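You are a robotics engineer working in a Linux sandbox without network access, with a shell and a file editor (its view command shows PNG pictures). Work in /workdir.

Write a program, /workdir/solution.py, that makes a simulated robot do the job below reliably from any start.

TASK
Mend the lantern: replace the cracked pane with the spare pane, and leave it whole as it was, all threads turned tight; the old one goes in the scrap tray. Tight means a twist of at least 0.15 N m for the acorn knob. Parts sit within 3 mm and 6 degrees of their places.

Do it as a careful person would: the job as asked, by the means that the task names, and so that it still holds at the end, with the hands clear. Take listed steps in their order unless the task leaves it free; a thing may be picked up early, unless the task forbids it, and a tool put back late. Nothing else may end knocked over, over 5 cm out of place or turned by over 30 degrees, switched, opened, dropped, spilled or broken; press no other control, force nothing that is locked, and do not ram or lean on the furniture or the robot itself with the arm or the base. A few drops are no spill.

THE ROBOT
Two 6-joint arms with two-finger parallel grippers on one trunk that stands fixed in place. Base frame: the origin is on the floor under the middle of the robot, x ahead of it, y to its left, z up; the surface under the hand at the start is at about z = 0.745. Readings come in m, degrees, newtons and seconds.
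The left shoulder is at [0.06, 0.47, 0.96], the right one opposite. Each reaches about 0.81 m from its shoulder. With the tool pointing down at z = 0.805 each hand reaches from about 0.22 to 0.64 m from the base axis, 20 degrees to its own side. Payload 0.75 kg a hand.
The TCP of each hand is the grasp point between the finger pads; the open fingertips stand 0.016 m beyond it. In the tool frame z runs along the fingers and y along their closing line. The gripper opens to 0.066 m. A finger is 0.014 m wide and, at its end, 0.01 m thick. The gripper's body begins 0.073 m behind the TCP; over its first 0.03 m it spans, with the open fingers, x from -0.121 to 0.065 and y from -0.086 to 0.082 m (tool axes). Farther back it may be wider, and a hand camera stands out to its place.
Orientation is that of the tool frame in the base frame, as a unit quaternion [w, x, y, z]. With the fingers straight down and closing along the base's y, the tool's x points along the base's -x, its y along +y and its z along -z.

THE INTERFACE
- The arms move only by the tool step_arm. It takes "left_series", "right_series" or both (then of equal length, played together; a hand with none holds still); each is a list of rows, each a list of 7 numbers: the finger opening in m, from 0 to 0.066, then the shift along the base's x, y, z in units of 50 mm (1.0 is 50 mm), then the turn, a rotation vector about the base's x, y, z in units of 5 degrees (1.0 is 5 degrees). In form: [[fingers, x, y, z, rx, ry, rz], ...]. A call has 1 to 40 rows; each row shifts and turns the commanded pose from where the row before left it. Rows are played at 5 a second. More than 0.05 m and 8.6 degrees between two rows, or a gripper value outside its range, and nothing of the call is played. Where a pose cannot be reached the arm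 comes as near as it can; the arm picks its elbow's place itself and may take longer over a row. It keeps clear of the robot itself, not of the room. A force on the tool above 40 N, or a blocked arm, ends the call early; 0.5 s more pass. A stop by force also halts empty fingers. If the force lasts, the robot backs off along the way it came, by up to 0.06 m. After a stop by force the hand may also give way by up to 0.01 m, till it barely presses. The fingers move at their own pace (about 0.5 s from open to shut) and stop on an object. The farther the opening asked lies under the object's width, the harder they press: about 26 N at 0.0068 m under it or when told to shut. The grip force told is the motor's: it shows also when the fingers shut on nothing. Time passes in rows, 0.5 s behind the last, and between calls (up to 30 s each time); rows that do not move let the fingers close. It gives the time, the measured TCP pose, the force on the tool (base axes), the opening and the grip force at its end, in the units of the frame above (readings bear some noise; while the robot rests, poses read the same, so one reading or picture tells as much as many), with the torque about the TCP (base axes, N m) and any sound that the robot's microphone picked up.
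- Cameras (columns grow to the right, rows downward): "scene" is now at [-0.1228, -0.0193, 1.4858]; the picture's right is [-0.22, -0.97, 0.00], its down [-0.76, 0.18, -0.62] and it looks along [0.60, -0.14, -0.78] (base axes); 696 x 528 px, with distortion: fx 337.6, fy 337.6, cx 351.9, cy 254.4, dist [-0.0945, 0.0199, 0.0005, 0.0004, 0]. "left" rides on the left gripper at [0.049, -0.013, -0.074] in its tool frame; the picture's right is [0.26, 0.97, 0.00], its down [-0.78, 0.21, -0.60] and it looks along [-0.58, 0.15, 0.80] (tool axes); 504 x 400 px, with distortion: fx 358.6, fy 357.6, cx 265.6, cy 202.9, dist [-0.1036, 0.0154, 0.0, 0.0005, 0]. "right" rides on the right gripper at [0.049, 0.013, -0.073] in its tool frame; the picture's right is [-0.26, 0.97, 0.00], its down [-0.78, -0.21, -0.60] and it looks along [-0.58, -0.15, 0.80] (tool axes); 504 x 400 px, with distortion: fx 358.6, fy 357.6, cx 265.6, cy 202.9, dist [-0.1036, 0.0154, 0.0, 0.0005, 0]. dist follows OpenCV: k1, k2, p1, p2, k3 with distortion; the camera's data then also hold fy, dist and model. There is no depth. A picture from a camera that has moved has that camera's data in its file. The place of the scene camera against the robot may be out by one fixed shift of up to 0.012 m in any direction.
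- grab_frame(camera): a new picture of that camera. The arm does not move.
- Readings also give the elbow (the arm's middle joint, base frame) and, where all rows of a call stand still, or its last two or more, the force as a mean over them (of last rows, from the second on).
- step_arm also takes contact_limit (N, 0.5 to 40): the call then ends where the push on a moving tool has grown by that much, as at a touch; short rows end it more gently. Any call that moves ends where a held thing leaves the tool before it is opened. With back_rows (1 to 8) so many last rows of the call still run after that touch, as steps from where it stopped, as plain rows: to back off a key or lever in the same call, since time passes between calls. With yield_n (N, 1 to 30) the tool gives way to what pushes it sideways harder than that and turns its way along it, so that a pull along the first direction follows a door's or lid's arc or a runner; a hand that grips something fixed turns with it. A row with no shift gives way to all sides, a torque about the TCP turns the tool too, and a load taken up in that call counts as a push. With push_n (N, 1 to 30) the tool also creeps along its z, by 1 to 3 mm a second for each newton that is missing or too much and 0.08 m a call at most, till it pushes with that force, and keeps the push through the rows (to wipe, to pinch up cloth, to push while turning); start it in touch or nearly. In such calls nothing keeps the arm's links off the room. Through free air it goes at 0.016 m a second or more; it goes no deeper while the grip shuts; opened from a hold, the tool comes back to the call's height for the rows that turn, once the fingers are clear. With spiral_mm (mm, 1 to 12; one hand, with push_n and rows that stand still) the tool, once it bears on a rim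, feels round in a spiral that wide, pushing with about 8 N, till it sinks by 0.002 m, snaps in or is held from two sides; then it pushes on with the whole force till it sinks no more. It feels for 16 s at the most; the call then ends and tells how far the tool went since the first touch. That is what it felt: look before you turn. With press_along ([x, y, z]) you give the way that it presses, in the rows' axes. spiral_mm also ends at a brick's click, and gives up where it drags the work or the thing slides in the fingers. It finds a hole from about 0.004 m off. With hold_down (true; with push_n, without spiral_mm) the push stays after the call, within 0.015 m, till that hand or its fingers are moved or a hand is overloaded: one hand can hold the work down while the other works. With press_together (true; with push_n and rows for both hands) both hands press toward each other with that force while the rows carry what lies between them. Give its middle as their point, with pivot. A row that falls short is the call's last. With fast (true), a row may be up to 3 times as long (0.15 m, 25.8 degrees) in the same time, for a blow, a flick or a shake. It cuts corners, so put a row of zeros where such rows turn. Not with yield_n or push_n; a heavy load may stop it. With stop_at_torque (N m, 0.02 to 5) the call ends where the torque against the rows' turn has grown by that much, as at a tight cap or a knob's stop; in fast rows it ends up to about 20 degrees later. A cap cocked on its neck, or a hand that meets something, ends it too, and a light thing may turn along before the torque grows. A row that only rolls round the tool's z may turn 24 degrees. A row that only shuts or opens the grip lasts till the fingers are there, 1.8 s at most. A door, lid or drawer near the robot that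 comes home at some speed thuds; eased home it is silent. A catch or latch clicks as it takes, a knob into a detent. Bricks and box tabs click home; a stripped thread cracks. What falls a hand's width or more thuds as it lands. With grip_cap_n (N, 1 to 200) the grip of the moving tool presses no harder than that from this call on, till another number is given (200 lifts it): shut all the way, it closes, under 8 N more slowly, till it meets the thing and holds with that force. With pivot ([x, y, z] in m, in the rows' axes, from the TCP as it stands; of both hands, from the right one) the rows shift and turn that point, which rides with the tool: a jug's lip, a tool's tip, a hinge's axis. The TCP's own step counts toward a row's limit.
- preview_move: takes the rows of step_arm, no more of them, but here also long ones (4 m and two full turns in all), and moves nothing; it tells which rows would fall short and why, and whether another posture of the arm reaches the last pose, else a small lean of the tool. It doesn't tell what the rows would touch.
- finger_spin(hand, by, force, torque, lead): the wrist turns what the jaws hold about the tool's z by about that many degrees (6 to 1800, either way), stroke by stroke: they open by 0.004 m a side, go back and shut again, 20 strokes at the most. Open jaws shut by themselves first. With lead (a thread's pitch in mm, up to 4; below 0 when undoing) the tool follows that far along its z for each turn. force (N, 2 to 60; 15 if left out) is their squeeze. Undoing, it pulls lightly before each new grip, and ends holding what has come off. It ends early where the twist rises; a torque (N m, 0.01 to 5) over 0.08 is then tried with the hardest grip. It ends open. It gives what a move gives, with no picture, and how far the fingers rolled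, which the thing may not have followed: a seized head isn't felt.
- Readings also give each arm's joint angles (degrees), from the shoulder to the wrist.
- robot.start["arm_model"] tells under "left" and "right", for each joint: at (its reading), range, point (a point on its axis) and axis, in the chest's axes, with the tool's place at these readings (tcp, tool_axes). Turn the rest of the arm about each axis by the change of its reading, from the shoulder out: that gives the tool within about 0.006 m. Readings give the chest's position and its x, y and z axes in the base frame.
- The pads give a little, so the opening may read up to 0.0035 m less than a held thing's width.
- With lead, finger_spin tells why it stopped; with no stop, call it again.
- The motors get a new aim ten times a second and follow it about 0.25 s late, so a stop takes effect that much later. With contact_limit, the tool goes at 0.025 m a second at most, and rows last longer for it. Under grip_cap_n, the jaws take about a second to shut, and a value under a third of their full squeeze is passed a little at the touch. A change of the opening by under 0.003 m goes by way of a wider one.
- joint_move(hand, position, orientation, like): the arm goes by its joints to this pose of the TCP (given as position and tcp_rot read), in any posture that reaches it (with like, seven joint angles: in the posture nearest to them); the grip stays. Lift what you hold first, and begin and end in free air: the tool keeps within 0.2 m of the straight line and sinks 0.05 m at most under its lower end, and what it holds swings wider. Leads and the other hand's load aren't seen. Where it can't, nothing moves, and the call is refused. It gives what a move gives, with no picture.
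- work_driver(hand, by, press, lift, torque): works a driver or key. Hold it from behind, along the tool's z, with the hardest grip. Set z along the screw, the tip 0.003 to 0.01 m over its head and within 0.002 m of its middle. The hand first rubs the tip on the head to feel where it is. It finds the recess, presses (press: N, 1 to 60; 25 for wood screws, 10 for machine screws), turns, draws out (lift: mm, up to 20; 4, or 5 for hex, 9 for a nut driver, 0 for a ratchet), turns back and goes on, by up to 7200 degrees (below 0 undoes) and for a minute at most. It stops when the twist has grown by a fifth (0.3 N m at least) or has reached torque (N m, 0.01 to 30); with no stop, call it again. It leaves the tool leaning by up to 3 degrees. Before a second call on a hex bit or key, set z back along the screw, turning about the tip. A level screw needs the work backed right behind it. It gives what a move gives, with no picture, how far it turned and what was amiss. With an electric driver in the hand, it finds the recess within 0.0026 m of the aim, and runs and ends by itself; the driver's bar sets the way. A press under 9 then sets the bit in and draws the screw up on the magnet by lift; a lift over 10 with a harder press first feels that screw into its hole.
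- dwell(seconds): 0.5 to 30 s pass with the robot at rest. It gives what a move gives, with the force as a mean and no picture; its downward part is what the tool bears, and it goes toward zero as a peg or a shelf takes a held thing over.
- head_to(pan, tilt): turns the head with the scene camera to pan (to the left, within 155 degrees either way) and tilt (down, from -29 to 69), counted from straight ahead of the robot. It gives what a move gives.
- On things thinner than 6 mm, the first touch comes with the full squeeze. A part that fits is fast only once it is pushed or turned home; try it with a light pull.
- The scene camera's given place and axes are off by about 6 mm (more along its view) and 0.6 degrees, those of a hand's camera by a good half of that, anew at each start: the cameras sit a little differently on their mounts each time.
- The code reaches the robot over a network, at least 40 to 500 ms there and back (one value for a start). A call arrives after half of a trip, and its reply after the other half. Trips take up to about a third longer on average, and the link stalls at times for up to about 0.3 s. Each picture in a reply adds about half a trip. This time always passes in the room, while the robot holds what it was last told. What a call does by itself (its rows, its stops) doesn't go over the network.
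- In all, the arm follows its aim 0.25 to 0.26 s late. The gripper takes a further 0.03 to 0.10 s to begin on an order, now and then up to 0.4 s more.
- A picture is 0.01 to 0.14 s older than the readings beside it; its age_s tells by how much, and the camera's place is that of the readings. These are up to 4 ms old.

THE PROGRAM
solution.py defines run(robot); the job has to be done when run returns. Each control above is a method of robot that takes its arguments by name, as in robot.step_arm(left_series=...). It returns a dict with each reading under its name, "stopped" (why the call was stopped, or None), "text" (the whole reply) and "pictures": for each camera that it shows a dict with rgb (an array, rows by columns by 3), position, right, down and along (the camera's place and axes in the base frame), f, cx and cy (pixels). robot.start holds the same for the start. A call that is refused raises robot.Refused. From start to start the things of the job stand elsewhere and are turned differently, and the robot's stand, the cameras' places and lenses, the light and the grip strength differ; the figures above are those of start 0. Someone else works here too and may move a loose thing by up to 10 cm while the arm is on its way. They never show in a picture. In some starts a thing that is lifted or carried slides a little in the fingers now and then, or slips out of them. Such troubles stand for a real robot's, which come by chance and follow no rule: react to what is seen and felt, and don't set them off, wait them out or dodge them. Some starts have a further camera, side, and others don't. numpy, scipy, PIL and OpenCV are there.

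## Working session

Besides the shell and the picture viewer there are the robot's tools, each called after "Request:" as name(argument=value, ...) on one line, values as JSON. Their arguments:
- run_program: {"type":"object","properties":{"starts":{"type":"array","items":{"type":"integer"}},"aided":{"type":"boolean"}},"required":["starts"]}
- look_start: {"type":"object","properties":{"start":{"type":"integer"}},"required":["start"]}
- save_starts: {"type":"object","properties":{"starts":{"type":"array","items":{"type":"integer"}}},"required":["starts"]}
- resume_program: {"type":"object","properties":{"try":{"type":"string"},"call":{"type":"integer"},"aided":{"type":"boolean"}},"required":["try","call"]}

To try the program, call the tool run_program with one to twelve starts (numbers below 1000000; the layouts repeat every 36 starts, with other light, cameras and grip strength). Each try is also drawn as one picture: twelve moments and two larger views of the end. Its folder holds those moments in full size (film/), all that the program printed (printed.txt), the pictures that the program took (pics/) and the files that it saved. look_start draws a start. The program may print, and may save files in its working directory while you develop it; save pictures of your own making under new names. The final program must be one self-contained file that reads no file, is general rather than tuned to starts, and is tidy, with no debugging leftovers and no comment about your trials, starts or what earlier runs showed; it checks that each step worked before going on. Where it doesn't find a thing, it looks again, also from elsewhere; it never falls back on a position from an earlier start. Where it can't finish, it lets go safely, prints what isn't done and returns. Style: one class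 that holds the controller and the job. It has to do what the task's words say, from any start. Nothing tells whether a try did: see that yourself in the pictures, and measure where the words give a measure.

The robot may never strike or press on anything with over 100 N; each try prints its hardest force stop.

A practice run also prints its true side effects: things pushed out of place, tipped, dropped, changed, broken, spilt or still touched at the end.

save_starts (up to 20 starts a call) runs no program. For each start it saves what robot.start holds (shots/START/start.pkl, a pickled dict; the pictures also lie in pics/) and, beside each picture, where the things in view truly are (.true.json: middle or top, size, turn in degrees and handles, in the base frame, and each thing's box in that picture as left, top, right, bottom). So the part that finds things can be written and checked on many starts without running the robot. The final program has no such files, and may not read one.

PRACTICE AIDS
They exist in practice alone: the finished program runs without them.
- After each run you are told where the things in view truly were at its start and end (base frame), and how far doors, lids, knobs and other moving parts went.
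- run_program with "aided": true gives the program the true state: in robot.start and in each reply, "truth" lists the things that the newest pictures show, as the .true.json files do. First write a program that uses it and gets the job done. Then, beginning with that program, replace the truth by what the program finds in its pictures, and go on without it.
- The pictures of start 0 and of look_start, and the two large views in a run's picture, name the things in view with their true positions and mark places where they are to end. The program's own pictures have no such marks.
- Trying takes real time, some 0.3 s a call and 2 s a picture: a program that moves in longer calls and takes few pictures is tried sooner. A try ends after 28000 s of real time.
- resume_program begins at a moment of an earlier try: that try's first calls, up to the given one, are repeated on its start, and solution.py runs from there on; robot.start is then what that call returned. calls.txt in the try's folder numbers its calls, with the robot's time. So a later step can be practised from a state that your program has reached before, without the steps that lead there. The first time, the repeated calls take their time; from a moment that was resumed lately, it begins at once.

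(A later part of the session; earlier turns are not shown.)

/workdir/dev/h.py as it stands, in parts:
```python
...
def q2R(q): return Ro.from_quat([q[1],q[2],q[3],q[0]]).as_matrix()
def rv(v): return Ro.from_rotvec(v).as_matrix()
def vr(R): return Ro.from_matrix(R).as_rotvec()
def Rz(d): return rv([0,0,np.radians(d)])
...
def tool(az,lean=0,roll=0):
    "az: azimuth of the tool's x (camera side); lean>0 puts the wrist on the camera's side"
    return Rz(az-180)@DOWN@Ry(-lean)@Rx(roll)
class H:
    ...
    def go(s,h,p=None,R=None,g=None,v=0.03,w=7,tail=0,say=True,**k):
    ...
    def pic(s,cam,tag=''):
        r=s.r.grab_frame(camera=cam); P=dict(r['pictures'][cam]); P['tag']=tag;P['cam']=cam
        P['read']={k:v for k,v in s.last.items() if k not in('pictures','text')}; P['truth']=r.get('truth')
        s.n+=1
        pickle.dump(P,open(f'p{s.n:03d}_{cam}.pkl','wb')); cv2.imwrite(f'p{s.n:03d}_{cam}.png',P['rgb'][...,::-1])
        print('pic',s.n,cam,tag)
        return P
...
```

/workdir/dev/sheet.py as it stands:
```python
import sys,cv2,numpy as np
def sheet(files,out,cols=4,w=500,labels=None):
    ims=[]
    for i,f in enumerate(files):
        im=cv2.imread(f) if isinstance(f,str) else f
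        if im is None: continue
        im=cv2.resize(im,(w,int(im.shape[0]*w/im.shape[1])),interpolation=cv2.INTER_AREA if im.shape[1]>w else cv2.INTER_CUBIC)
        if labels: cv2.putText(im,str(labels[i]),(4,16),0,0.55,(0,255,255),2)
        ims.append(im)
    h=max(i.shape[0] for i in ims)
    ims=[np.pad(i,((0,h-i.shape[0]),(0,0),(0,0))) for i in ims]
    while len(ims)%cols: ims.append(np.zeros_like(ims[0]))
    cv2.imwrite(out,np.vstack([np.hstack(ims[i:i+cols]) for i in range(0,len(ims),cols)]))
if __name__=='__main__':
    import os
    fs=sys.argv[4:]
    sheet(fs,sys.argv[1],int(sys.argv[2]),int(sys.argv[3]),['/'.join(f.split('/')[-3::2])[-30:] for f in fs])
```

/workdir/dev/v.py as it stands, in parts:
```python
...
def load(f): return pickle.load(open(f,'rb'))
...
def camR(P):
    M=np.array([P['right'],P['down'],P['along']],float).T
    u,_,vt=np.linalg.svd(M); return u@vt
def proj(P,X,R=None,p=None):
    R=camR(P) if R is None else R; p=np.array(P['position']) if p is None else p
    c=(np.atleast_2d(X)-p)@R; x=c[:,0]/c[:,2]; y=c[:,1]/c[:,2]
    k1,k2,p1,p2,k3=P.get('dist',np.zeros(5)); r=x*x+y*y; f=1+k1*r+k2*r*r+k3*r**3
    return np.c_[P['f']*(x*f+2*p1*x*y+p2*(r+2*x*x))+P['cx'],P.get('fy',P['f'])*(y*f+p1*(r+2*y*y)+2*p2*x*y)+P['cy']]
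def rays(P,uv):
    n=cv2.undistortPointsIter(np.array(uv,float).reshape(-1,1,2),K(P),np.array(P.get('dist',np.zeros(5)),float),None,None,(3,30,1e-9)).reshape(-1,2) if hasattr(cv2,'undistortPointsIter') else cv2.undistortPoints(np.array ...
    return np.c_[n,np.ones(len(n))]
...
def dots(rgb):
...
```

View /workdir/dev/a.png

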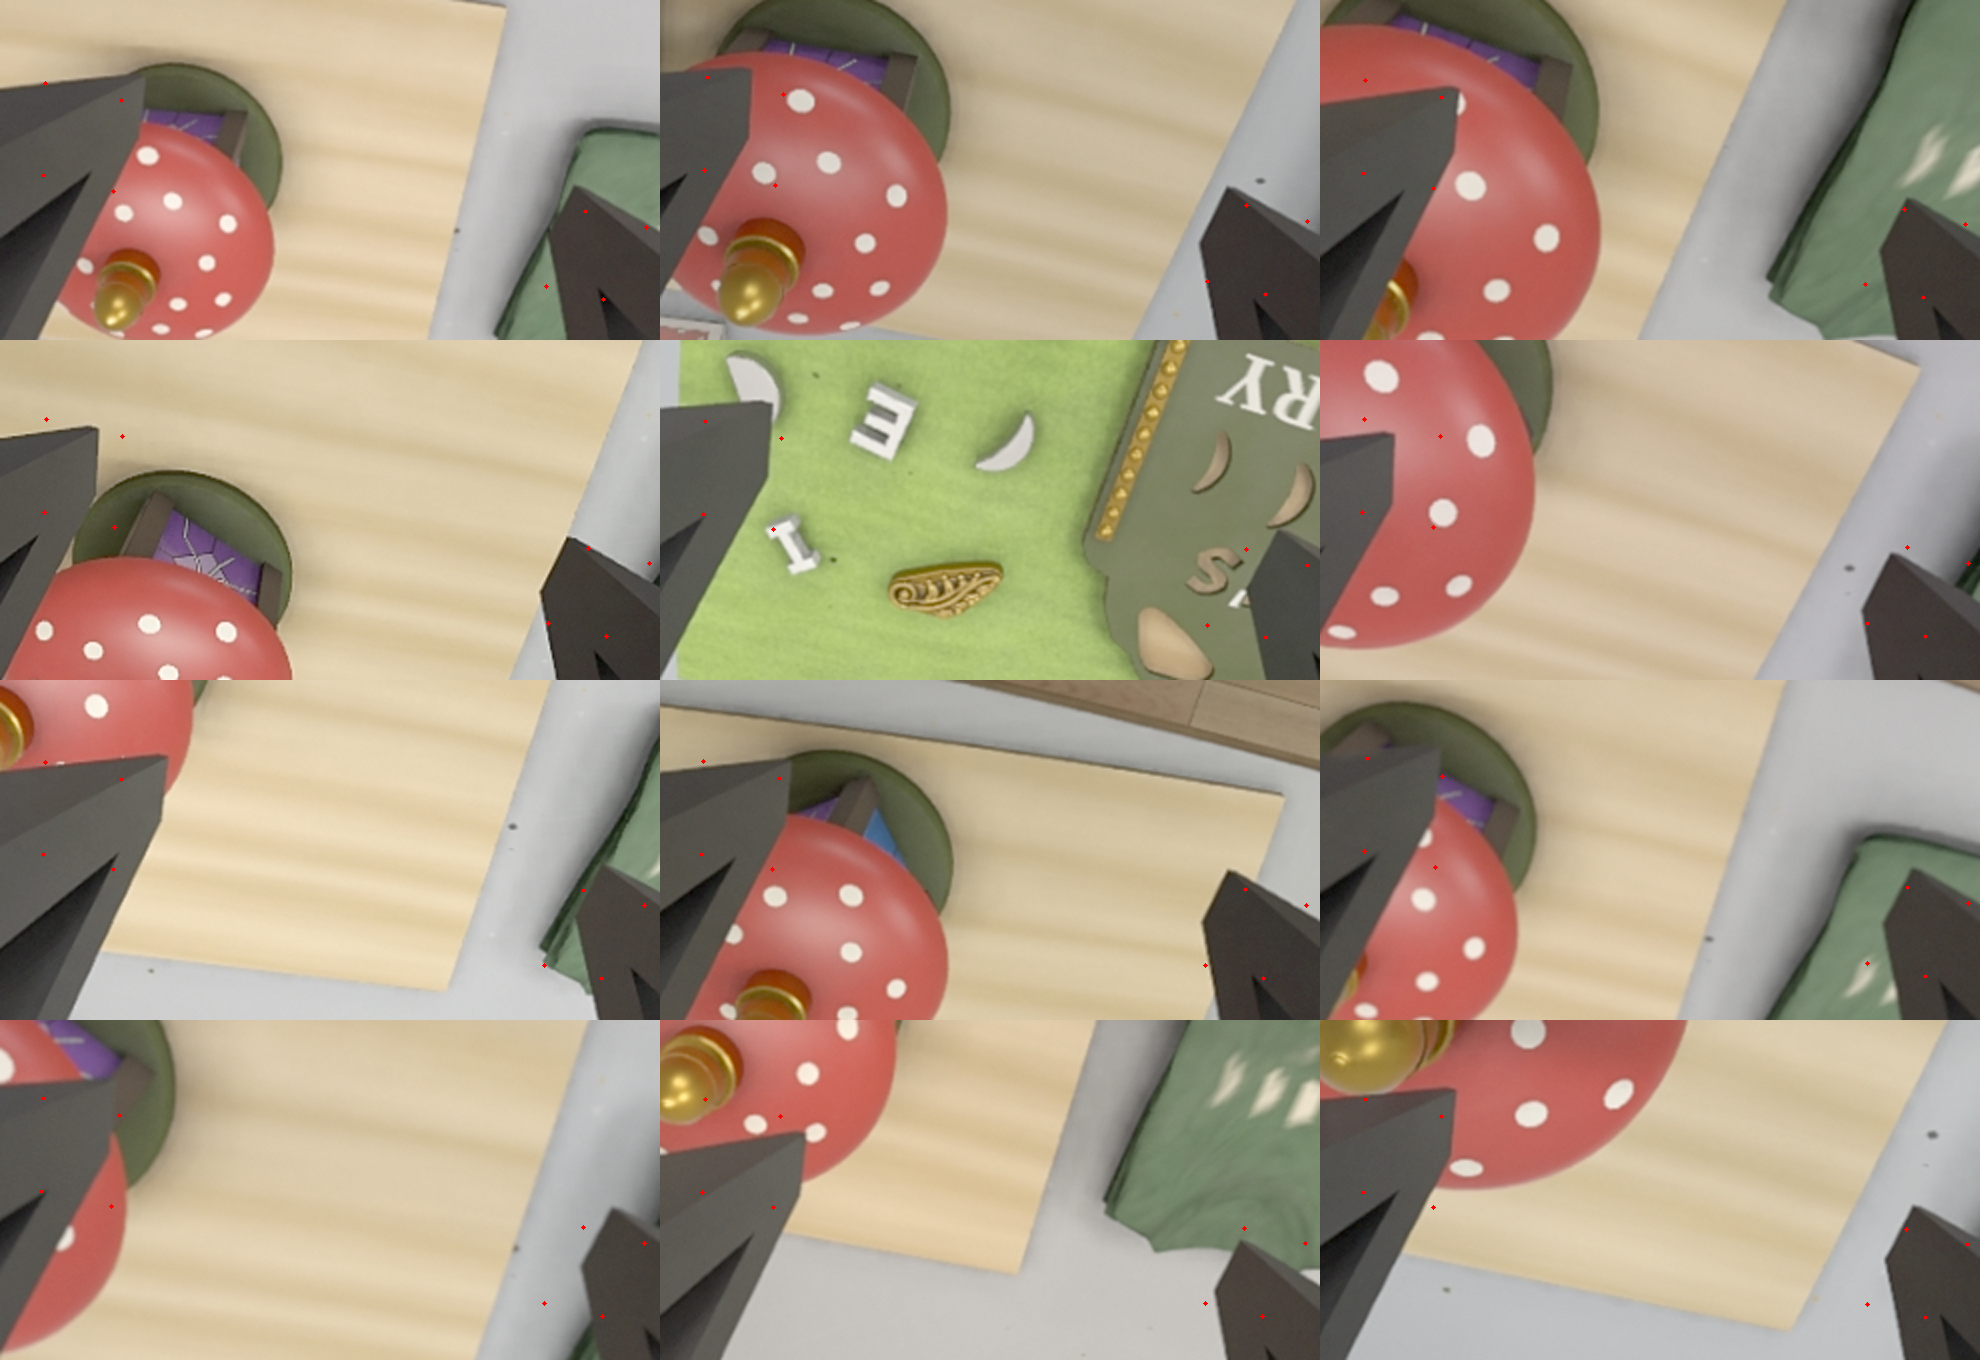

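```bash
cd /workdir; cat > solution.py <<'E'
import sys; sys.path.insert(0,'/workdir/dev')
sys.stdout=open('log.txt','w',buffering=1)
from h import *
def run(robot):
    s=H(robot)
    s.go('right',[0.3,-0.35,1.05]); s.go('left',[0.3,0.35,1.05])
    for h,p,az in [('left',[0.45,0.25,1.05],180),('right',[0.42,-0.25,1.1],180)]:
        s.go(h,p,tool(az,35),tail=2)
        for g in (0.066,0.045,0.026,0.012,0.003,0.0):
            s.go(h,g=g,tail=4); s.pic(h,str(g))
E
```

```text
(no output)
```

Request:
run_program(starts=[1])

```text
start 1: the program ran to its end; ended at 34 s after 28 calls; force stops 0; side effects: none; picture: runs/007_start1/film.png
truly, at the start (base frame, m): lantern frame middle [0.412, 0.039, 0.838], turned -89.0 degrees; spare pane middle [0.451, -0.131, 0.8], turned -92.0 degrees; blue pane middle [0.411, 0.078, 0.814], turned -179.0 degrees; toadstool roof middle [0.412, 0.039, 0.887], turned -89.0 degrees; acorn knob middle [0.412, 0.039, 0.928], turned -89.0 degrees; cracked pane middle [0.373, 0.038, 0.814], turned -89.0 degrees; scrap tray top [0.347, -0.134, 0.758], turned -95.0 degrees; scrap tray middle [0.347, -0.134, 0.763], turned -95.0 degrees; lantern project board middle [0.418, -0.015, 0.756], turned -92.0 degrees
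truly, at the end (base frame, m): lantern frame middle [0.412, 0.039, 0.838], turned -89.0 degrees; spare pane middle [0.451, -0.131, 0.8], turned -92.0 degrees; blue pane middle [0.411, 0.078, 0.814], turned -179.0 degrees; toadstool roof middle [0.412, 0.039, 0.887], turned -89.0 degrees; acorn knob middle [0.412, 0.039, 0.928], turned -89.0 degrees; cracked pane middle [0.373, 0.038, 0.814], turned -89.0 degrees; scrap tray top [0.347, -0.134, 0.758], turned -95.0 degrees; scrap tray middle [0.347, -0.134, 0.763], turned -95.0 degrees; lantern leaflet middle [0.715, -0.235, 0.878], turned -87.0 degrees; purple t-shirt middle [0.431, -0.488, 0.783]; lantern project board middle [0.418, -0.015, 0.756], turned -92.0 degrees; laundry tray middle [0.427, -0.48, 0.772], turned -90.0 degrees
```

```bash
cd /workdir/dev; cat > t2.py <<'E'
from v import *
from sheet import sheet
ims=[]
for i in (1,3,5,7,9,11):
    f=glob.glob(f'../runs/007_start1/p{i:03d}*.pkl')[0];P=load(f);h=P['cam'];d=P['read']
    R=q2R(d[h+'_tcp_rot']);p=np.array(d[h+'_position'])
    print(h,(P['position']-p)@R,(R.T@camR(P)).T.ravel(),d[h+'_grip_width'])
    ims.append((255*(P['rgb']/255.)**0.6).astype(np.uint8)[...,::-1].copy())
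sheet(ims,'a.png',3,504)
E
python3 t2.py
```

```text
left [ 0.0491 -0.0128 -0.0726] [ 0.256   0.9667  0.0012 -0.7748  0.2059 -0.5978 -0.5781  0.1521  0.8017] 0.0658
left [ 0.0489 -0.0127 -0.0729] [ 0.2556  0.9668  0.0006 -0.7748  0.2052 -0.5979 -0.5782  0.1524  0.8016] 0.026
left [ 0.049  -0.0127 -0.0728] [ 0.2558  0.9667  0.0012 -0.7747  0.2057 -0.5979 -0.5782  0.1521  0.8016] 0.002
right [ 0.0485  0.0111 -0.074 ] [-0.2556  0.9668  0.     -0.7754 -0.205  -0.5973 -0.5775 -0.1527  0.802 ] 0.0662
right [ 0.0488  0.0111 -0.0738] [-0.2568  0.9665  0.0001 -0.7742 -0.2057 -0.5987 -0.5786 -0.1538  0.801 ] 0.0261
right [ 0.0487  0.0112 -0.0737] [-0.2559  0.9667  0.0002 -0.7753 -0.2051 -0.5974 -0.5774 -0.1531  0.802 ] 0.0019
```

View /workdir/dev/a.png

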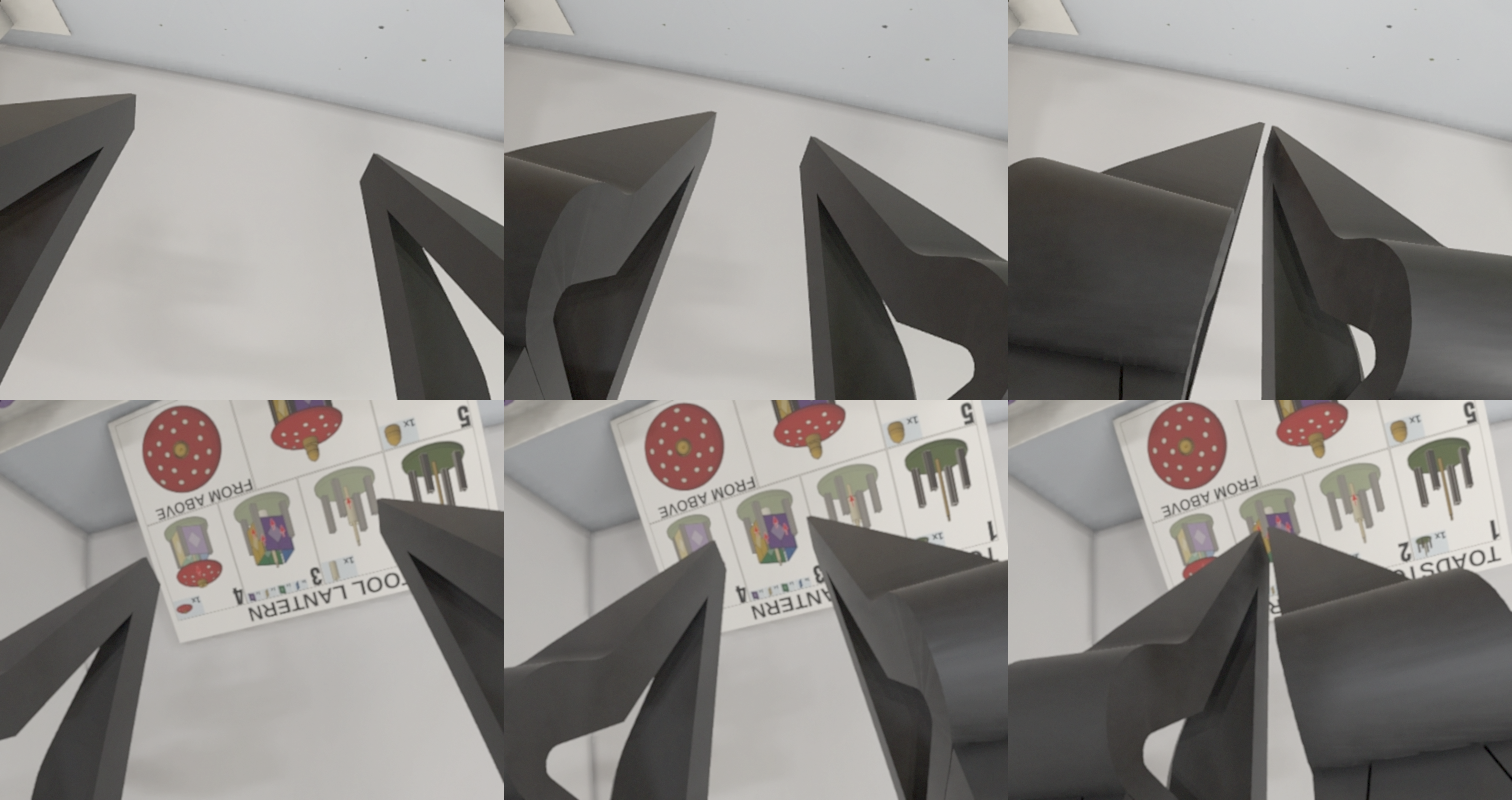

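```bash
cd /workdir/dev; cat > fing.py <<'E'
from v import *
from scipy.optimize import least_squares
from scipy.ndimage import map_coordinates
def nominal(h):
    s=1 if h=='left' else -1
    M=np.array([[0.2558*s,0.9667,0.0005*s],[-0.7749,0.2054*s,-0.5977],[-0.5779,0.1527*s,0.8017]]).T
    u,_,vt=np.linalg.svd(M); return u@vt,np.array([0.0487,-0.0128*s,-0.0732])
def samples(m,w):
    # m: A(x,y,z) B(x,z) C(x) D(x,y)
    out=[]
    for s in(-1,1):
        A=np.array([m[0],m[1],m[2]]);B=np.array([m[3],0,m[4]]);C=np.array([m[5],0,-0.02]);D=np.array([m[6],m[7],-0.005]);A0=np.array([m[0],0,m[2]])
        for a,b,t0,t1,n in[(D,A,0.1,0.92,14),(A0,B,0.25,0.8,6),(B,C,0.06,0.9,16)]:
            t=np.linspace(t0,t1,n)[:,None]; X=a+t*(b-a); X[:,1]=(X[:,1]+w/2)*s; T=(b-a)*[1,s,1]
            out.append(np.c_[X,np.tile(T/np.linalg.norm(T),(n,1)),np.full(n,s)])
    return np.vstack(out)
def un(P,S,R,p):
    u=proj(P,S[:,:3],R,p); t=proj(P,S[:,:3]+S[:,3:6]*1e-4,R,p)-u; t/=np.linalg.norm(t,axis=1)[:,None]
    return u,np.c_[t[:,1],-t[:,0]]*-S[:,6:7]
def search(g,u,n,half):
    k=np.arange(-half-2,half+2.01,0.25); xy=u[:,None]+n[:,None]*k[None,:,None]
    pr=map_coordinates(g,[xy[...,1],xy[...,0]],order=1,mode='nearest')
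    d=pr[:,8:]-pr[:,:-8]; kk=k[4:-4]; i=d.argmax(1); off=[]
    for a,j in zip(d,i):
        lo,hi=max(j-5,0),j+6; w=np.clip(a[lo:hi]-0.5*a[j],1e-9,None); off.append((w*kk[lo:hi]).sum()/w.sum())
    return np.array(off),d.max(1)
if __name__=='__main__':
    Ps=[load(glob.glob(f'../runs/007_start1/p{i:03d}*.pkl')[0]) for i in(1,2,3,7,8,9)]
    # triangulate hand-picked points for a first guess
    R,p=nominal('left')
    def tri(u1,u2,s):
        r=rays(Ps[0],[u1,u2])@R.T; b=np.array([0,s*(0.0658-0.026)/2,0]); t=np.linalg.lstsq(np.c_[r[0],-r[1]],b,rcond=None)[0]; return p+r[0]*t[0]-[0,s*0.0329,0]
    print(tri((135,94),(212,112),-1),tri((374,153),(307,137),1),tri((360,181),(296,165),1),tri((134,129),(209,141),-1))
    x=np.r_[0.004,0.001,0.016,-0.004,0.016,-0.012,0.008,0.008,np.zeros(12)]
    x[8:11]=-(tri((135,94),(212,112),-1)+tri((374,153),(307,137),1))/2+[0.004,0,0.016]
    R,p=nominal('right');Ps0=Ps[0];Ps[0]=Ps[3]
    x[14:17]=-(tri((145,157),(213,139),-1)+tri((379,98),(304,116),1))/2+[0.004,0,0.016];Ps[0]=Ps0
    def cam(x,h):
        R,p=nominal(h);o=x[8:14] if h=='left' else x[14:20]; return rv(o[3:])@R,p+o[:3]
    for it,half in enumerate([20,20,10,5,3,3]):
        ob=[]
        for P in Ps:
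            S=samples(x,P['read'][P['cam']+'_grip_width']);u,n=un(P,S,*cam(x,P['cam']))
            off,st=search(P['rgb'].astype(float).max(2),u,n,half); ob.append((u+n*off[:,None],n,st>25))
        def res(x):
            r=[]
            for P,(e,n,ok) in zip(Ps,ob):
                S=samples(x,P['read'][P['cam']+'_grip_width']);u=proj(P,S[:,:3],*cam(x,P['cam'])); r.append((((u-e)*n).sum(1))[ok])
            return np.r_[np.concatenate(r),(x[0]+x[3])*1e4,(x[2]-0.016)*1e4,x[11:14]/0.005*.3,x[17:20]/0.005*.3]
        o=least_squares(res,x,loss='cauchy',f_scale=half/8,x_scale=1e-3);x=o.x;print(x*1e3,np.median(abs(o.fun)))
    ims=[]
    for P in Ps:
        im=cv2.resize(P['rgb'][...,::-1],None,fx=2,fy=2)
        S=samples(x,P['read'][P['cam']+'_grip_width']);u,n=un(P,S,*cam(x,P['cam']))
        for a,b in zip(u,n): cv2.line(im,tuple((a*2+1).astype(int).tolist()),tuple((a*2+1+b*8).astype(int).tolist()),(0,0,255))
        ims.append(im)
    from sheet import sheet; sheet(ims[::2],'a.png',3,660)
E
python3 fing.py
```

```text
[ 0.0105 -0.004   0.0143] [ 0.0097 -0.0038  0.0153] [ 0.0002 -0.0041  0.0148] [ 0.0015 -0.0032  0.0125]
[  5.0733   1.3936  16.0035  -5.0733  15.9731  -9.4943  10.0754   8.3607  -4.9727   5.9728  -0.0593  17.7747   3.8517   4.5776  -3.7818  -2.3466  -2.2842
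 -29.9189   1.2449  -2.9395] 0.3672807708504191
[  5.0432   1.1736  15.9993  -5.0432  15.8844  -9.6792   9.9024   8.7363  -4.804    6.0049   0.0634  18.1135   0.6598   4.3809  -3.5737  -1.9217  -2.0365
 -25.0498  -1.4325  -3.3286] 0.3138429835255869
[  5.0267   1.3487  15.9994  -5.0267  16.0895  -9.7492   9.7923   9.1286  -4.8722   5.1374   0.233   10.6194   0.9382   0.732   -3.6256  -1.6068  -1.6845
 -21.4567  -1.6326  -3.1137] 0.2529907968749875
[  5.0077   1.4921  15.9999  -5.0077  16.1584  -9.8118   9.7086   9.4404  -4.9251   4.6946   0.3019   6.8354   1.4125  -1.0166  -3.6421  -1.5337  -1.5267
 -20.3717  -1.574   -3.4965] 0.1897206802429115
[  4.9961   1.5761  16.      -4.9961  16.1537  -9.8357   9.7074   9.4698  -4.9578   4.6236   0.2971   6.2087   1.8894  -1.2292  -3.6211  -1.6355  -1.4464
 -21.1004  -1.84    -4.1605] 0.1765593824213857
[  4.9935   1.5909  16.      -4.9935  16.1689  -9.8338   9.7206   9.4559  -4.9555   4.6179   0.3077   6.1624   1.8751  -1.2623  -3.6195  -1.6643  -1.4365
 -21.3352  -1.8298  -4.3027] 0.1810330137704122
```

View /workdir/dev/a.png

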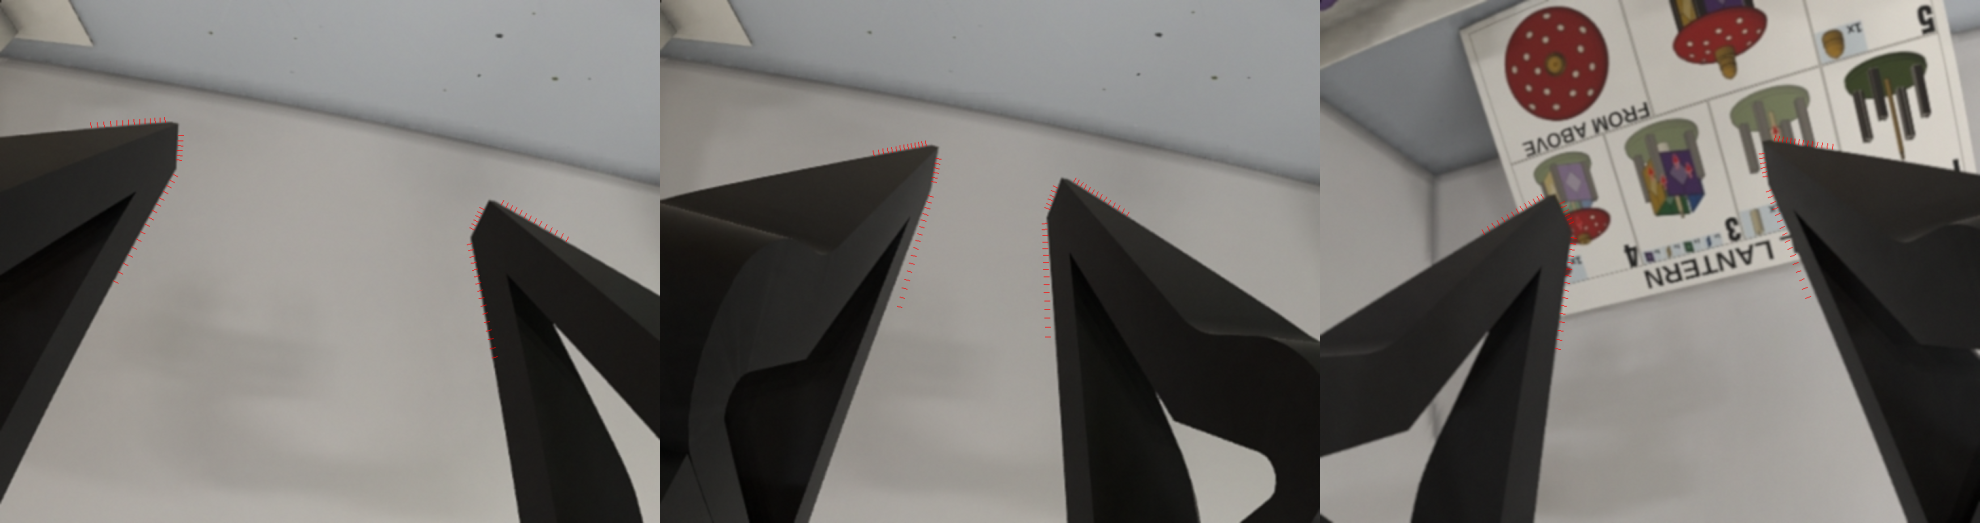

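```bash
cd /workdir/dev; cat > fing2.py <<'E'
from fing import *
import fing
def samples(m,w):
    out=[]
    for s in(-1,1):
        A=np.array([m[0],m[1],m[2]]);B=np.array([m[3],m[9],m[4]]);C=np.array([m[5],m[8],-0.03]);D=np.array([m[6],m[7],-0.015]);A0=np.array([m[0],m[9],m[2]])
        for a,b,t0,t1,n in[(D,A,0.0,0.92,14),(A0,B,0.25,0.8,6),(B,C,0.06,1,16)]:
            t=np.linspace(t0,t1,n)[:,None]; X=a+t*(b-a); X[:,1]=(X[:,1]+w/2)*s; T=(b-a)*[1,s,1]
            out.append(np.c_[X,np.tile(T/np.linalg.norm(T),(n,1)),np.full(n,s)])
    return np.vstack(out)
def cam(o,h):
    R,p=nominal(h); return rv(o[3:])@R,p+o[:3]
def gray(P): return np.log(cv2.GaussianBlur(P['rgb'].astype(np.float32).max(2),(0,0),0.6)+25)
def coarse(P,h,m,w):
    g=gray(P);S=samples(m,w);R,p=nominal(h);best=[]
    u,n=un(P,S,R,p); k=np.arange(-40,41); sh=np.stack(np.meshgrid(k,k),-1).reshape(-1,2); tips=[]
    for s in(-1,1):
        i=S[:,6]==s; a=np.round(u[i]+2.5*n[i]).astype(int)[None]+sh[:,None]; b=np.round(u[i]-2.5*n[i]).astype(int)[None]+sh[:,None]
        G=lambda a:g[a[...,1].clip(0,399),a[...,0].clip(0,503)]
        sc=np.clip(G(a)-G(b),-0.2,0.5).mean(1)-0.2*G(b).mean(1); tips.append(sh[sc.argmax()])
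    T=np.array([[0,-w/2,0.01],[0,w/2,0.01]]); tgt=proj(P,T,R,p)+np.array(tips)
    return np.r_[least_squares(lambda o:(proj(P,T,R,p+o)-tgt).ravel(),np.zeros(3),x_scale=1e-3).x,0,0,0]
def fit(P,h,m,w,o):
    g=P['rgb'].astype(float).max(2)
    for half in(5,3,2):
        S=samples(m,w);u,n=un(P,S,*cam(o,h)); off,st=search(g,u,n,half); e=u+n*off[:,None]; ok=st>15
        r=least_squares(lambda o:np.r_[((proj(P,S[:,:3],*cam(o,h))-e)*n).sum(1)[ok],o[3:]/0.005*.3],o,loss='cauchy',f_scale=0.4,x_scale=1e-3);o=r.x
    return o,(e,n,ok),(abs(r.fun[:-3])<0.6).sum()/len(S)
if __name__=='__main__':
    Ps=[load(glob.glob(f'../runs/007_start1/p{i:03d}*.pkl')[0]) for i in(1,2,3,7,8,9)]
    x=np.r_[np.array([5,1.6,16,-5,16,-11,12,13,2,0, -4.9,4.6,0.3,0,0,0,-3.6,-1.6,-1.4,0,0,0])*1e-3]
    O=lambda x,h:x[10:16] if h=='left' else x[16:22]
    for it,half in enumerate([12,10,5,3,3,2,2]):
        ob=[]
        for P in Ps:
            S=samples(x,P['read'][P['cam']+'_grip_width']);u,n=un(P,S,*cam(O(x,P['cam']),P['cam']))
            off,st=search(P['rgb'].astype(float).max(2),u,n,half); ob.append((u+n*off[:,None],n,st>25))
        def res(x):
            r=[]
            for P,(e,n,ok) in zip(Ps,ob):
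                S=samples(x,P['read'][P['cam']+'_grip_width']);u=proj(P,S[:,:3],*cam(O(x,P['cam']),P['cam'])); r.append((((u-e)*n).sum(1))[ok])
            return np.r_[np.concatenate(r),(x[0]+x[3])*1e4,(x[2]-0.016)*1e4,x[13:16]/0.005*.3,x[19:22]/0.005*.3]
        o=least_squares(res,x,loss='cauchy',f_scale=half/6,x_scale=1e-3);x=o.x
    print(x*1e3,np.median(abs(o.fun)))
    for h in('left','right'):
        A=[]
        for s in range(40):
            d=load(f'../shots/{s}/start.pkl'); P=d['pictures'][h];w=d[h+'_grip_width']
            o,_,q=fit(P,h,x,w,coarse(P,h,x,w)); 
            R=q2R(d[h+'_tcp_rot']);p=np.array(d[h+'_position'])
            A.append(np.r_[o*1e3,q,((P['position']-p)@R-nominal(h)[1])*1e3])
        A=np.array(A); print(h,A[:,6].round(2)); ok=A[:,6]>0.6; print(A[ok].mean(0),A[ok].std(0),abs(A[ok]).max(0)); print(A[1])
E
python3 fing2.py
```

```text
[  4.8607   2.1881  16.      -4.8607  15.9746 -21.3168  11.2722  15.5523   4.5385  -0.0951  -5.0946   3.1246   0.6953  -7.2643   2.4651  -6.2085  -3.7333
   0.9074  -0.8886   0.8304  -2.4652   4.8617] 0.08570638000364818
left [0.88 0.92 1.   0.96 0.92 0.93 0.89 0.89 0.86 0.82 0.99 0.97 0.96 1.   1.   1.   0.97 0.99 0.88 1.   0.94 1.   0.96 0.94 0.97 0.94 0.94 0.92 1.   1.   0.82
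 1.   1.   0.85 1.   0.92 0.92 0.96 1.   0.75]
[-3.2876 -0.1068 -0.1359 -2.2317 -3.5105 -2.4701  0.941  -0.2419 -0.0639  0.4356] [3.2355 2.2938 3.8524 3.3212 3.4776 3.8631 0.0609 0.2721 0.1912 0.2397] [11.8925  5.1865  9.4167 16.7404 15.1505 14.1384  1.      0.6991  0.5669  0.9316]
[-5.112   3.2213  0.6793 -6.4252  2.4489 -5.4031  0.9167 -0.6163  0.0269  0.5027]
right [0.97 0.86 0.79 0.74 0.92 0.97 0.97 0.89 0.97 0.96 0.99 0.99 0.94 0.85 0.89 0.74 0.93 0.99 0.83 0.97 0.92 0.9  0.99 0.94 0.88 0.93 0.89 0.79 0.81 0.9  0.96
 0.74 0.82 0.93 0.96 1.   0.85 0.93 0.26 0.88]
[-3.7697 -0.2719  0.1239  2.1149 -3.8737  1.4567  0.9014 -0.2329 -0.1054 -0.5452] [3.1202 2.3413 3.8716 4.0919 3.0336 5.7072 0.0745 1.1349 1.1034 0.226 ] [11.9717  5.6222  7.7356 10.0748  9.3936 23.3606  1.      2.0092  1.995   1.058 ]
[-3.7098  0.904  -1.0722  1.055  -2.1882  4.4474  0.8611  0.0966 -1.6427 -0.4227]
```

```bash
cd /workdir/dev; cat > roof.py <<'E'
from v import *
import itertools
_r=np.array([27.36,32.15,35.42,38.51,41.07,43.66,46.1,48.27,50.63,52.73,54.8,57.0,58.83,60.83,62.76,64.6])*1e-3
_z=np.array([14.47,13.5,12.83,12.02,11.39,10.69,9.81,9.13,8.22,7.4,6.53,5.39,4.49,3.48,2.37,0.95])*1e-3
_a=2.4*np.arange(16)
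SC=1.0;Z0=0.880-0.754
DOTS=np.c_[_r*np.cos(_a)*SC,_r*np.sin(_a)*SC,_z*SC+Z0]
_d=np.linalg.norm(DOTS[:,None]-DOTS[None],axis=2)
TRI=[t for t in itertools.permutations(range(16),3) if max(_d[t[0],t[1]],_d[t[0],t[2]])<0.045 and np.cross(DOTS[t[1]]-DOTS[t[0]],DOTS[t[2]]-DOTS[t[0]])[2]>0]
I3=np.eye(3)
def roofpose(P,up=None,cone=25):
    d=dots(P['rgb'])
    if len(d)<5: return None
    n=rays(P,d[:,:2])[:,:2].copy(); best=None; tol=1.2/P['f']
    up=camR(P).T@[0,0,1] if up is None else up
    def match(rvec,t,tol):
        R=rv(rvec.ravel());c=DOTS@R.T+t.ravel(); u=c[:,:2]/c[:,2:]; e=np.linalg.norm(u[:,None]-n[None],axis=2); j=e.argmin(1); i=np.nonzero(e.min(1)<tol)[0]; return i,j[i],e.min(1)[i]
    for a in np.argsort(-d[:,2])[:5]:
        nb=np.argsort(np.linalg.norm(n-n[a],axis=1))[1:4]
        b,c=max(itertools.combinations(nb,2),key=lambda bc:abs(np.linalg.det(n[list(bc)]-n[a])))
        if np.linalg.det(n[[b,c]]-n[a])>0: b,c=c,b
        for t3 in TRI:
            k,rs,ts=cv2.solveP3P(DOTS[list(t3)],n[[a,b,c]],I3,None,cv2.SOLVEPNP_AP3P)
            for r,t in zip(rs,ts):
                if not np.isfinite(r).all() or cv2.Rodrigues(r)[0][:,2]@up<np.cos(np.radians(cone)): continue
                i,j,e=match(r,t,3*tol)
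                if len(set(j))<5: continue
                for tt in(3*tol,tol):
                    _,r,t=cv2.solvePnP(DOTS[i],n[j],I3,None,r.copy(),t.copy(),True); i,j,e=match(r,t,tt)
                    if len(set(j))<5: break
                else:
                    _,r,t=cv2.solvePnP(DOTS[i],n[j],I3,None,r.copy(),t.copy(),True); i,j,e=match(r,t,tol)
                    sc=(1-e/tol).sum()
                    if best is None or sc>best[0]: best=(sc,rv(r.ravel()),t.ravel(),len(i),np.sqrt((e**2).mean())*P['f'])
        if best and best[0]>6: break
    return best
if __name__=='__main__':
    import time,json
    for s in range(40):
      d=load(f'../shots/{s}/start.pkl')
      for c,P in d['pictures'].items():
        T=[t for t in json.load(open(f'../shots/{s}/pics/000_{c}.true.json'))['things'] if t['name']=='toadstool roof']
        b=roofpose(P)
        if b and b[0]>5 and T:
            R=camR(P)@b[1];p=camR(P)@b[2]+P['position']; top=p+R[:,2]*0.135
            print(s,c,b[3],round(b[4],2),'d',round(np.linalg.norm(b[2]),2),np.round((top-[*T[0]['centre'][:2],0.889])*1e3,1),np.degrees(vr(R@Rz(-T[0]['yaw']))).round(1))
E
time python3 roof.py | head -60
```

```text
0 scene 10 0.1 d 0.95 [10.6 -9.9 16.4] [-0.3 -0.8 -0.1]
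0 left 7 0.05 d 0.53 [ 14.3  22.3 -10.5] [ 1.3 -0.7  4.7]
1 scene 13 0.09 d 0.88 [ -3.7 -11.5   6.5] [-1.1 -0.3 -0.6]
1 left 8 0.04 d 0.44 [-4.4  4.2 -4.9] [-0.3  2.   1.8]
1 side 7 0.04 d 0.8 [4.8 5.5 8. ] [ 0.3 -0.2  0.3]
2 scene 13 0.07 d 0.86 [-14.7  -6.   -6.5] [ 0.2  0.4 -0.2]
2 side 11 0.05 d 1.08 [5.  9.4 3. ] [0.5 0.1 0.1]
3 scene 8 0.08 d 0.95 [ 3.2  2.  -0.6] [-0.3 -0.3  0. ]
3 left 10 0.08 d 0.47 [ 8.4 -1.2  2.4] [-0.5 -1.2  1.8]
3 side 7 0.06 d 1.15 [-1.4 -9.8  7.6] [-0.3  0.1 -0.2]
4 scene 9 0.04 d 0.94 [ 5.6 -1.8  1.6] [ 0.2 -0.1 -0. ]
4 side 7 0.06 d 1.28 [9.4 1.6 3.8] [-0.2 -0.  -0.1]
5 scene 9 0.4 d 0.86 [-23.4   0.2  34.1] [ -0.7   0.5 137.7]
5 left 9 0.08 d 0.38 [ 0.3 -9.5  8.4] [-1.3 -0.1  0.6]
5 side 7 0.09 d 1.12 [-0.5 -4.9 10.3] [-0.1  0.2  0.3]
6 scene 11 0.07 d 1.23 [ -0.2 -14.2   8.4] [-0.4 -0.2 -0.2]
6 left 8 0.06 d 0.46 [-3.7  3.6 -5.9] [-1.5  2.1  1.8]
6 side 14 0.07 d 1.05 [ 9.  -5.5 12.7] [-0.1 -0.4  0.6]
7 scene 9 0.07 d 1.21 [  4.2 -15.4  -0.1] [-0.4  0.1  0.1]
7 left 7 0.11 d 0.46 [15.4  5.3 -2.9] [ 0.8 -2.5  1.3]
8 side 7 0.09 d 1.6 [11.1 -5.1  4.1] [ 0.2 -0.1 -0.2]
9 scene 8 0.11 d 0.85 [ 8.4 -1.6  2.2] [0.3 0.1 0.6]
10 scene 9 0.15 d 0.91 [8.1 0.8 5.8] [ 0.4  0.2 -0.6]
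10 left 10 0.06 d 0.46 [ 3.  -5.2 -2.8] [-1.7  0.5 -0.1]
10 side 7 0.1 d 2.05 [ 15.3 -22.6   5.3] [ 0.   0.2 -0.3]
11 scene 11 0.1 d 0.86 [-2.6 -5.5  2.9] [ 0.2 -0.  -0.3]
11 left 6 0.11 d 0.34 [-12.4   3.5  -2.9] [-1.   3.9 -2.9]
11 side 7 0.08 d 1.13 [ 3.2 -8.   7.5] [-0.5 -0.2 -0.5]
12 scene 10 0.1 d 0.87 [5.4 6.9 5. ] [-0.2 -0.2  0.4]
12 side 9 0.07 d 1.17 [ 7.5 -4.5  2. ] [ 0.   0.1 -0.3]
13 scene 8 0.08 d 0.92 [15.9  3.6 11.3] [ 0.4 -1.2  0.3]
13 side 9 0.11 d 0.84 [-5.4 -2.   1.6] [-0.1 -0.4 -0.1]
14 scene 11 0.08 d 0.88 [-1.4 -0.9 -1.1] [-0.1  0.  -0.2]
14 side 9 0.08 d 0.81 [-1.  -3.2  9.9] [-0.3  0.2 -0.4]
15 scene 8 0.11 d 1.72 [ 9.9 -5.   9.1] [-0.2 -0.7  0.6]
15 side 8 0.06 d 0.93 [-2.  -1.2  3.5] [-0.1  0.   0.4]
16 scene 11 0.12 d 0.96 [ 3.8  4.3 -1.2] [ 0.3 -0.6  0.4]
16 side 8 0.08 d 1.56 [-16.1 -12.3   4.7] [-0.2  0.   0.2]
17 scene 13 0.06 d 1.68 [20.7  5.8  6.5] [-0.3 -0.4  0.2]
18 left 6 0.06 d 0.37 [-3.3  3.2 -0.2] [ 0.1  0.6 -0.1]
19 scene 8 0.08 d 0.79 [ 8.8 -3.8 -3. ] [ 0.1 -0.2 -0.4]
19 left 7 0.07 d 0.44 [-10.2  -2.8  -3.6] [-0.7  1.1 -4.5]
20 scene 8 0.07 d 1.29 [-1.7 -6.6  0.6] [-0.4  0.1 -0.5]
20 side 9 0.05 d 0.89 [3.6 1.7 7.5] [-0.1 -0.3 -0.5]
21 scene 7 0.07 d 0.91 [  1.6 -18.2   0.5] [-0.3  0.6 -0.3]
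22 scene 8 0.07 d 1.2 [  1.4  -3.7 -11.5] [ 0.9  0.8 -0. ]
22 left 11 0.09 d 0.4 [11.2  6.4 -9.6] [ 2.5 -2.5 -0.4]
22 side 6 0.06 d 2.07 [-1.8  8.9 20.8] [-0.7 -0.6 -0.2]
23 side 12 0.39 d 1.1 [-12.    0.2  36.1] [ -0.3  -0.8 136.6]
24 scene 13 0.06 d 0.92 [ 0.1  3.7 -0.7] [-0.3  0.  -0.3]
24 left 11 0.08 d 0.39 [ 8.1  1.8 -0.8] [ 2.2 -1.5 -1.6]
24 side 8 0.09 d 1.16 [ 2.8 -5.4  2.9] [-0.3 -0.1 -0.6]
25 scene 11 0.08 d 0.95 [-12.3  -1.6   7.6] [-0.1  0.8  0.5]
25 right 8 0.43 d 0.8 [ 406.3 -407.8 -173.9] [-31.2 -19.3  47.2]
25 side 12 0.44 d 1.02 [-13.1  -2.5  33.5] [  0.4  -0.1 137.8]
26 left 9 0.09 d 0.43 [13.6 13.4 -0.2] [ 3.7 -0.9 -0.7]
27 scene 8 0.1 d 0.89 [ 2.9 -3.7 -3.8] [-0.3  0.9 -0.3]
27 side 13 0.42 d 1.43 [  1.8 -12.6  44.6] [ -0.1  -0.4 137. ]
28 scene 9 0.08 d 0.92 [-0.4 -3.5  2.6] [-0.3  0.3  0.7]
29 scene 8 0.11 d 0.92 [ 11.9 -10.7   2. ] [ 0.2 -0.5  0.1]
real	0m28.554s
user	0m26.931s
sys	0m0.751s
```

```bash
cd /workdir; cat > solution.py <<'E'
import sys; sys.path.insert(0,'/workdir/dev')
sys.stdout=open('log.txt','w',buffering=1)
from h import *
def run(robot):
    s=H(robot)
    L=np.array([t['centre'] for t in robot.start['truth'] if t['name']=='acorn knob'][0])
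    rs=np.random.RandomState(1)
    s.go('right',[0.3,-0.35,1.05]); s.go('left',[0.3,0.3,1.05])
    for h,sh,n in(('left',np.array([0.06,0.47,0.96]),18),('right',np.array([0.06,-0.47,0.96]),10)):
        k=0
        while k<n:
            az=rs.uniform(60,220) if h=='left' else rs.uniform(190,270)
            R=tool(az,rs.uniform(-15,25),rs.uniform(-15,15))
            view=R@np.array([-0.58,0,0.8]); cam=L-[0,0,0.035]-view*rs.uniform(0.17,0.3); p=cam-R@[0.049,0,-0.073]
            if np.linalg.norm(p-0.2*R[:,2]-sh)>0.595 or p[2]<0.975: continue
            s.go(h,p,R,tail=2); s.pic(h); k+=1
        if h=='left':
            R=tool(135); p=L+R[:,0]*0.03+[0,0,0.05]
            for a in(135,165,195,135,105,75,135): s.go(h,p,tool(a),tail=2); s.pic(h,'roll')
        s.go(h,[0.3,0.3*np.sign(sh[1]),1.05],tool(180))
E
```

```text
(no output)
```

Request:
run_program(starts=[1,26,19], aided=true)

```text
start 1: the program ran to its end; ended at 112 s after 74 calls; force stops 0; side effects: none; picture: runs/008_start1/film.png
truly, at the start (base frame, m): lantern frame middle [0.412, 0.039, 0.838], turned -89.0 degrees; spare pane middle [0.451, -0.131, 0.8], turned -92.0 degrees; blue pane middle [0.411, 0.078, 0.814], turned -179.0 degrees; toadstool roof middle [0.412, 0.039, 0.887], turned -89.0 degrees; acorn knob middle [0.412, 0.039, 0.928], turned -89.0 degrees; cracked pane middle [0.373, 0.038, 0.814], turned -89.0 degrees; scrap tray top [0.347, -0.134, 0.758], turned -95.0 degrees; scrap tray middle [0.347, -0.134, 0.763], turned -95.0 degrees; lantern project board middle [0.418, -0.015, 0.756], turned -92.0 degrees
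truly, at the end (base frame, m): lantern frame middle [0.412, 0.039, 0.838], turned -89.0 degrees; spare pane middle [0.451, -0.131, 0.8], turned -92.0 degrees; blue pane middle [0.411, 0.078, 0.814], turned -179.0 degrees; toadstool roof middle [0.412, 0.039, 0.887], turned -89.0 degrees; acorn knob middle [0.412, 0.039, 0.928], turned -89.0 degrees; cracked pane middle [0.373, 0.038, 0.814], turned -89.0 degrees; scrap tray top [0.347, -0.134, 0.758], turned -95.0 degrees; scrap tray middle [0.347, -0.134, 0.763], turned -95.0 degrees; purple t-shirt middle [0.431, -0.488, 0.783]; laundry tray middle [0.427, -0.48, 0.772], turned -90.0 degrees; lantern project board middle [0.418, -0.015, 0.756], turned -92.0 degrees

start 26: the program ran to its end; ended at 108 s after 74 calls; force stops 0; side effects: none; picture: runs/008_start26/film.png
truly, at the start (base frame, m): lantern frame middle [0.452, 0.1, 0.838], turned -133.0 degrees; spare pane middle [0.531, -0.12, 0.8], turned -92.0 degrees; yellow pane middle [0.426, 0.071, 0.814], turned -43.0 degrees; blue pane middle [0.479, 0.128, 0.814], turned 137.0 degrees; toadstool roof middle [0.452, 0.1, 0.887], turned -133.0 degrees; acorn knob middle [0.452, 0.1, 0.928], turned -133.0 degrees; cracked pane middle [0.423, 0.126, 0.814], turned -133.0 degrees; scrap tray top [0.408, -0.181, 0.758], turned -92.0 degrees; scrap tray middle [0.408, -0.181, 0.763], turned -92.0 degrees; lantern project board middle [0.498, -0.004, 0.756], turned -92.0 degrees
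truly, at the end (base frame, m): lantern frame middle [0.452, 0.1, 0.838], turned -133.0 degrees; spare pane middle [0.531, -0.12, 0.8], turned -92.0 degrees; blue pane middle [0.479, 0.128, 0.814], turned 137.0 degrees; toadstool roof middle [0.452, 0.1, 0.887], turned -133.0 degrees; acorn knob middle [0.452, 0.1, 0.928], turned -133.0 degrees; cracked pane middle [0.423, 0.126, 0.814], turned -133.0 degrees; scrap tray top [0.408, -0.181, 0.758], turned -92.0 degrees; scrap tray middle [0.408, -0.181, 0.763], turned -92.0 degrees; folded green t-shirt middle [0.507, 0.455, 0.776], turned -89.0 degrees; purple t-shirt middle [0.531, -0.488, 0.783]; folded green t-shirt middle [0.517, 0.459, 0.755], turned -91.0 degrees; laundry tray middle [0.527, -0.48, 0.772], turned -90.0 degrees

start 19: the program ran to its end; ended at 107 s after 74 calls; force stops 0; side effects: none; picture: runs/008_start19/film.png
truly, at the start (base frame, m): lantern frame middle [0.374, 0.109, 0.838], turned -62.0 degrees; spare pane middle [0.444, -0.133, 0.8], turned -90.0 degrees; yellow pane middle [0.392, 0.074, 0.814], turned 28.0 degrees; blue pane middle [0.356, 0.143, 0.814], turned -152.0 degrees; toadstool roof middle [0.374, 0.109, 0.887], turned -62.0 degrees; acorn knob middle [0.374, 0.109, 0.928], turned -62.0 degrees; cracked pane middle [0.339, 0.091, 0.814], turned -62.0 degrees; scrap tray top [0.347, -0.142, 0.758], turned 80.0 degrees; scrap tray middle [0.347, -0.142, 0.763], turned 80.0 degrees; lantern project board middle [0.408, -0.018, 0.756], turned -90.0 degrees; folded green t-shirt middle [0.407, 0.455, 0.776], turned -89.0 degrees; folded green t-shirt middle [0.417, 0.459, 0.755], turned -91.0 degrees; lantern leaflet middle [0.714, -0.239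, 0.878], turned -97.0 degrees
truly, at the end (base frame, m): lantern frame middle [0.374, 0.109, 0.838], turned -62.0 degrees; spare pane middle [0.444, -0.133, 0.8], turned -90.0 degrees; blue pane middle [0.356, 0.143, 0.814], turned -152.0 degrees; toadstool roof middle [0.374, 0.109, 0.887], turned -62.0 degrees; acorn knob middle [0.374, 0.109, 0.928], turned -62.0 degrees; scrap tray top [0.347, -0.142, 0.758], turned 80.0 degrees; scrap tray middle [0.347, -0.142, 0.763], turned 80.0 degrees; purple t-shirt middle [0.431, -0.488, 0.783]; laundry tray middle [0.427, -0.48, 0.772], turned -90.0 degrees; lantern project board middle [0.408, -0.018, 0.756], turned -90.0 degrees
```

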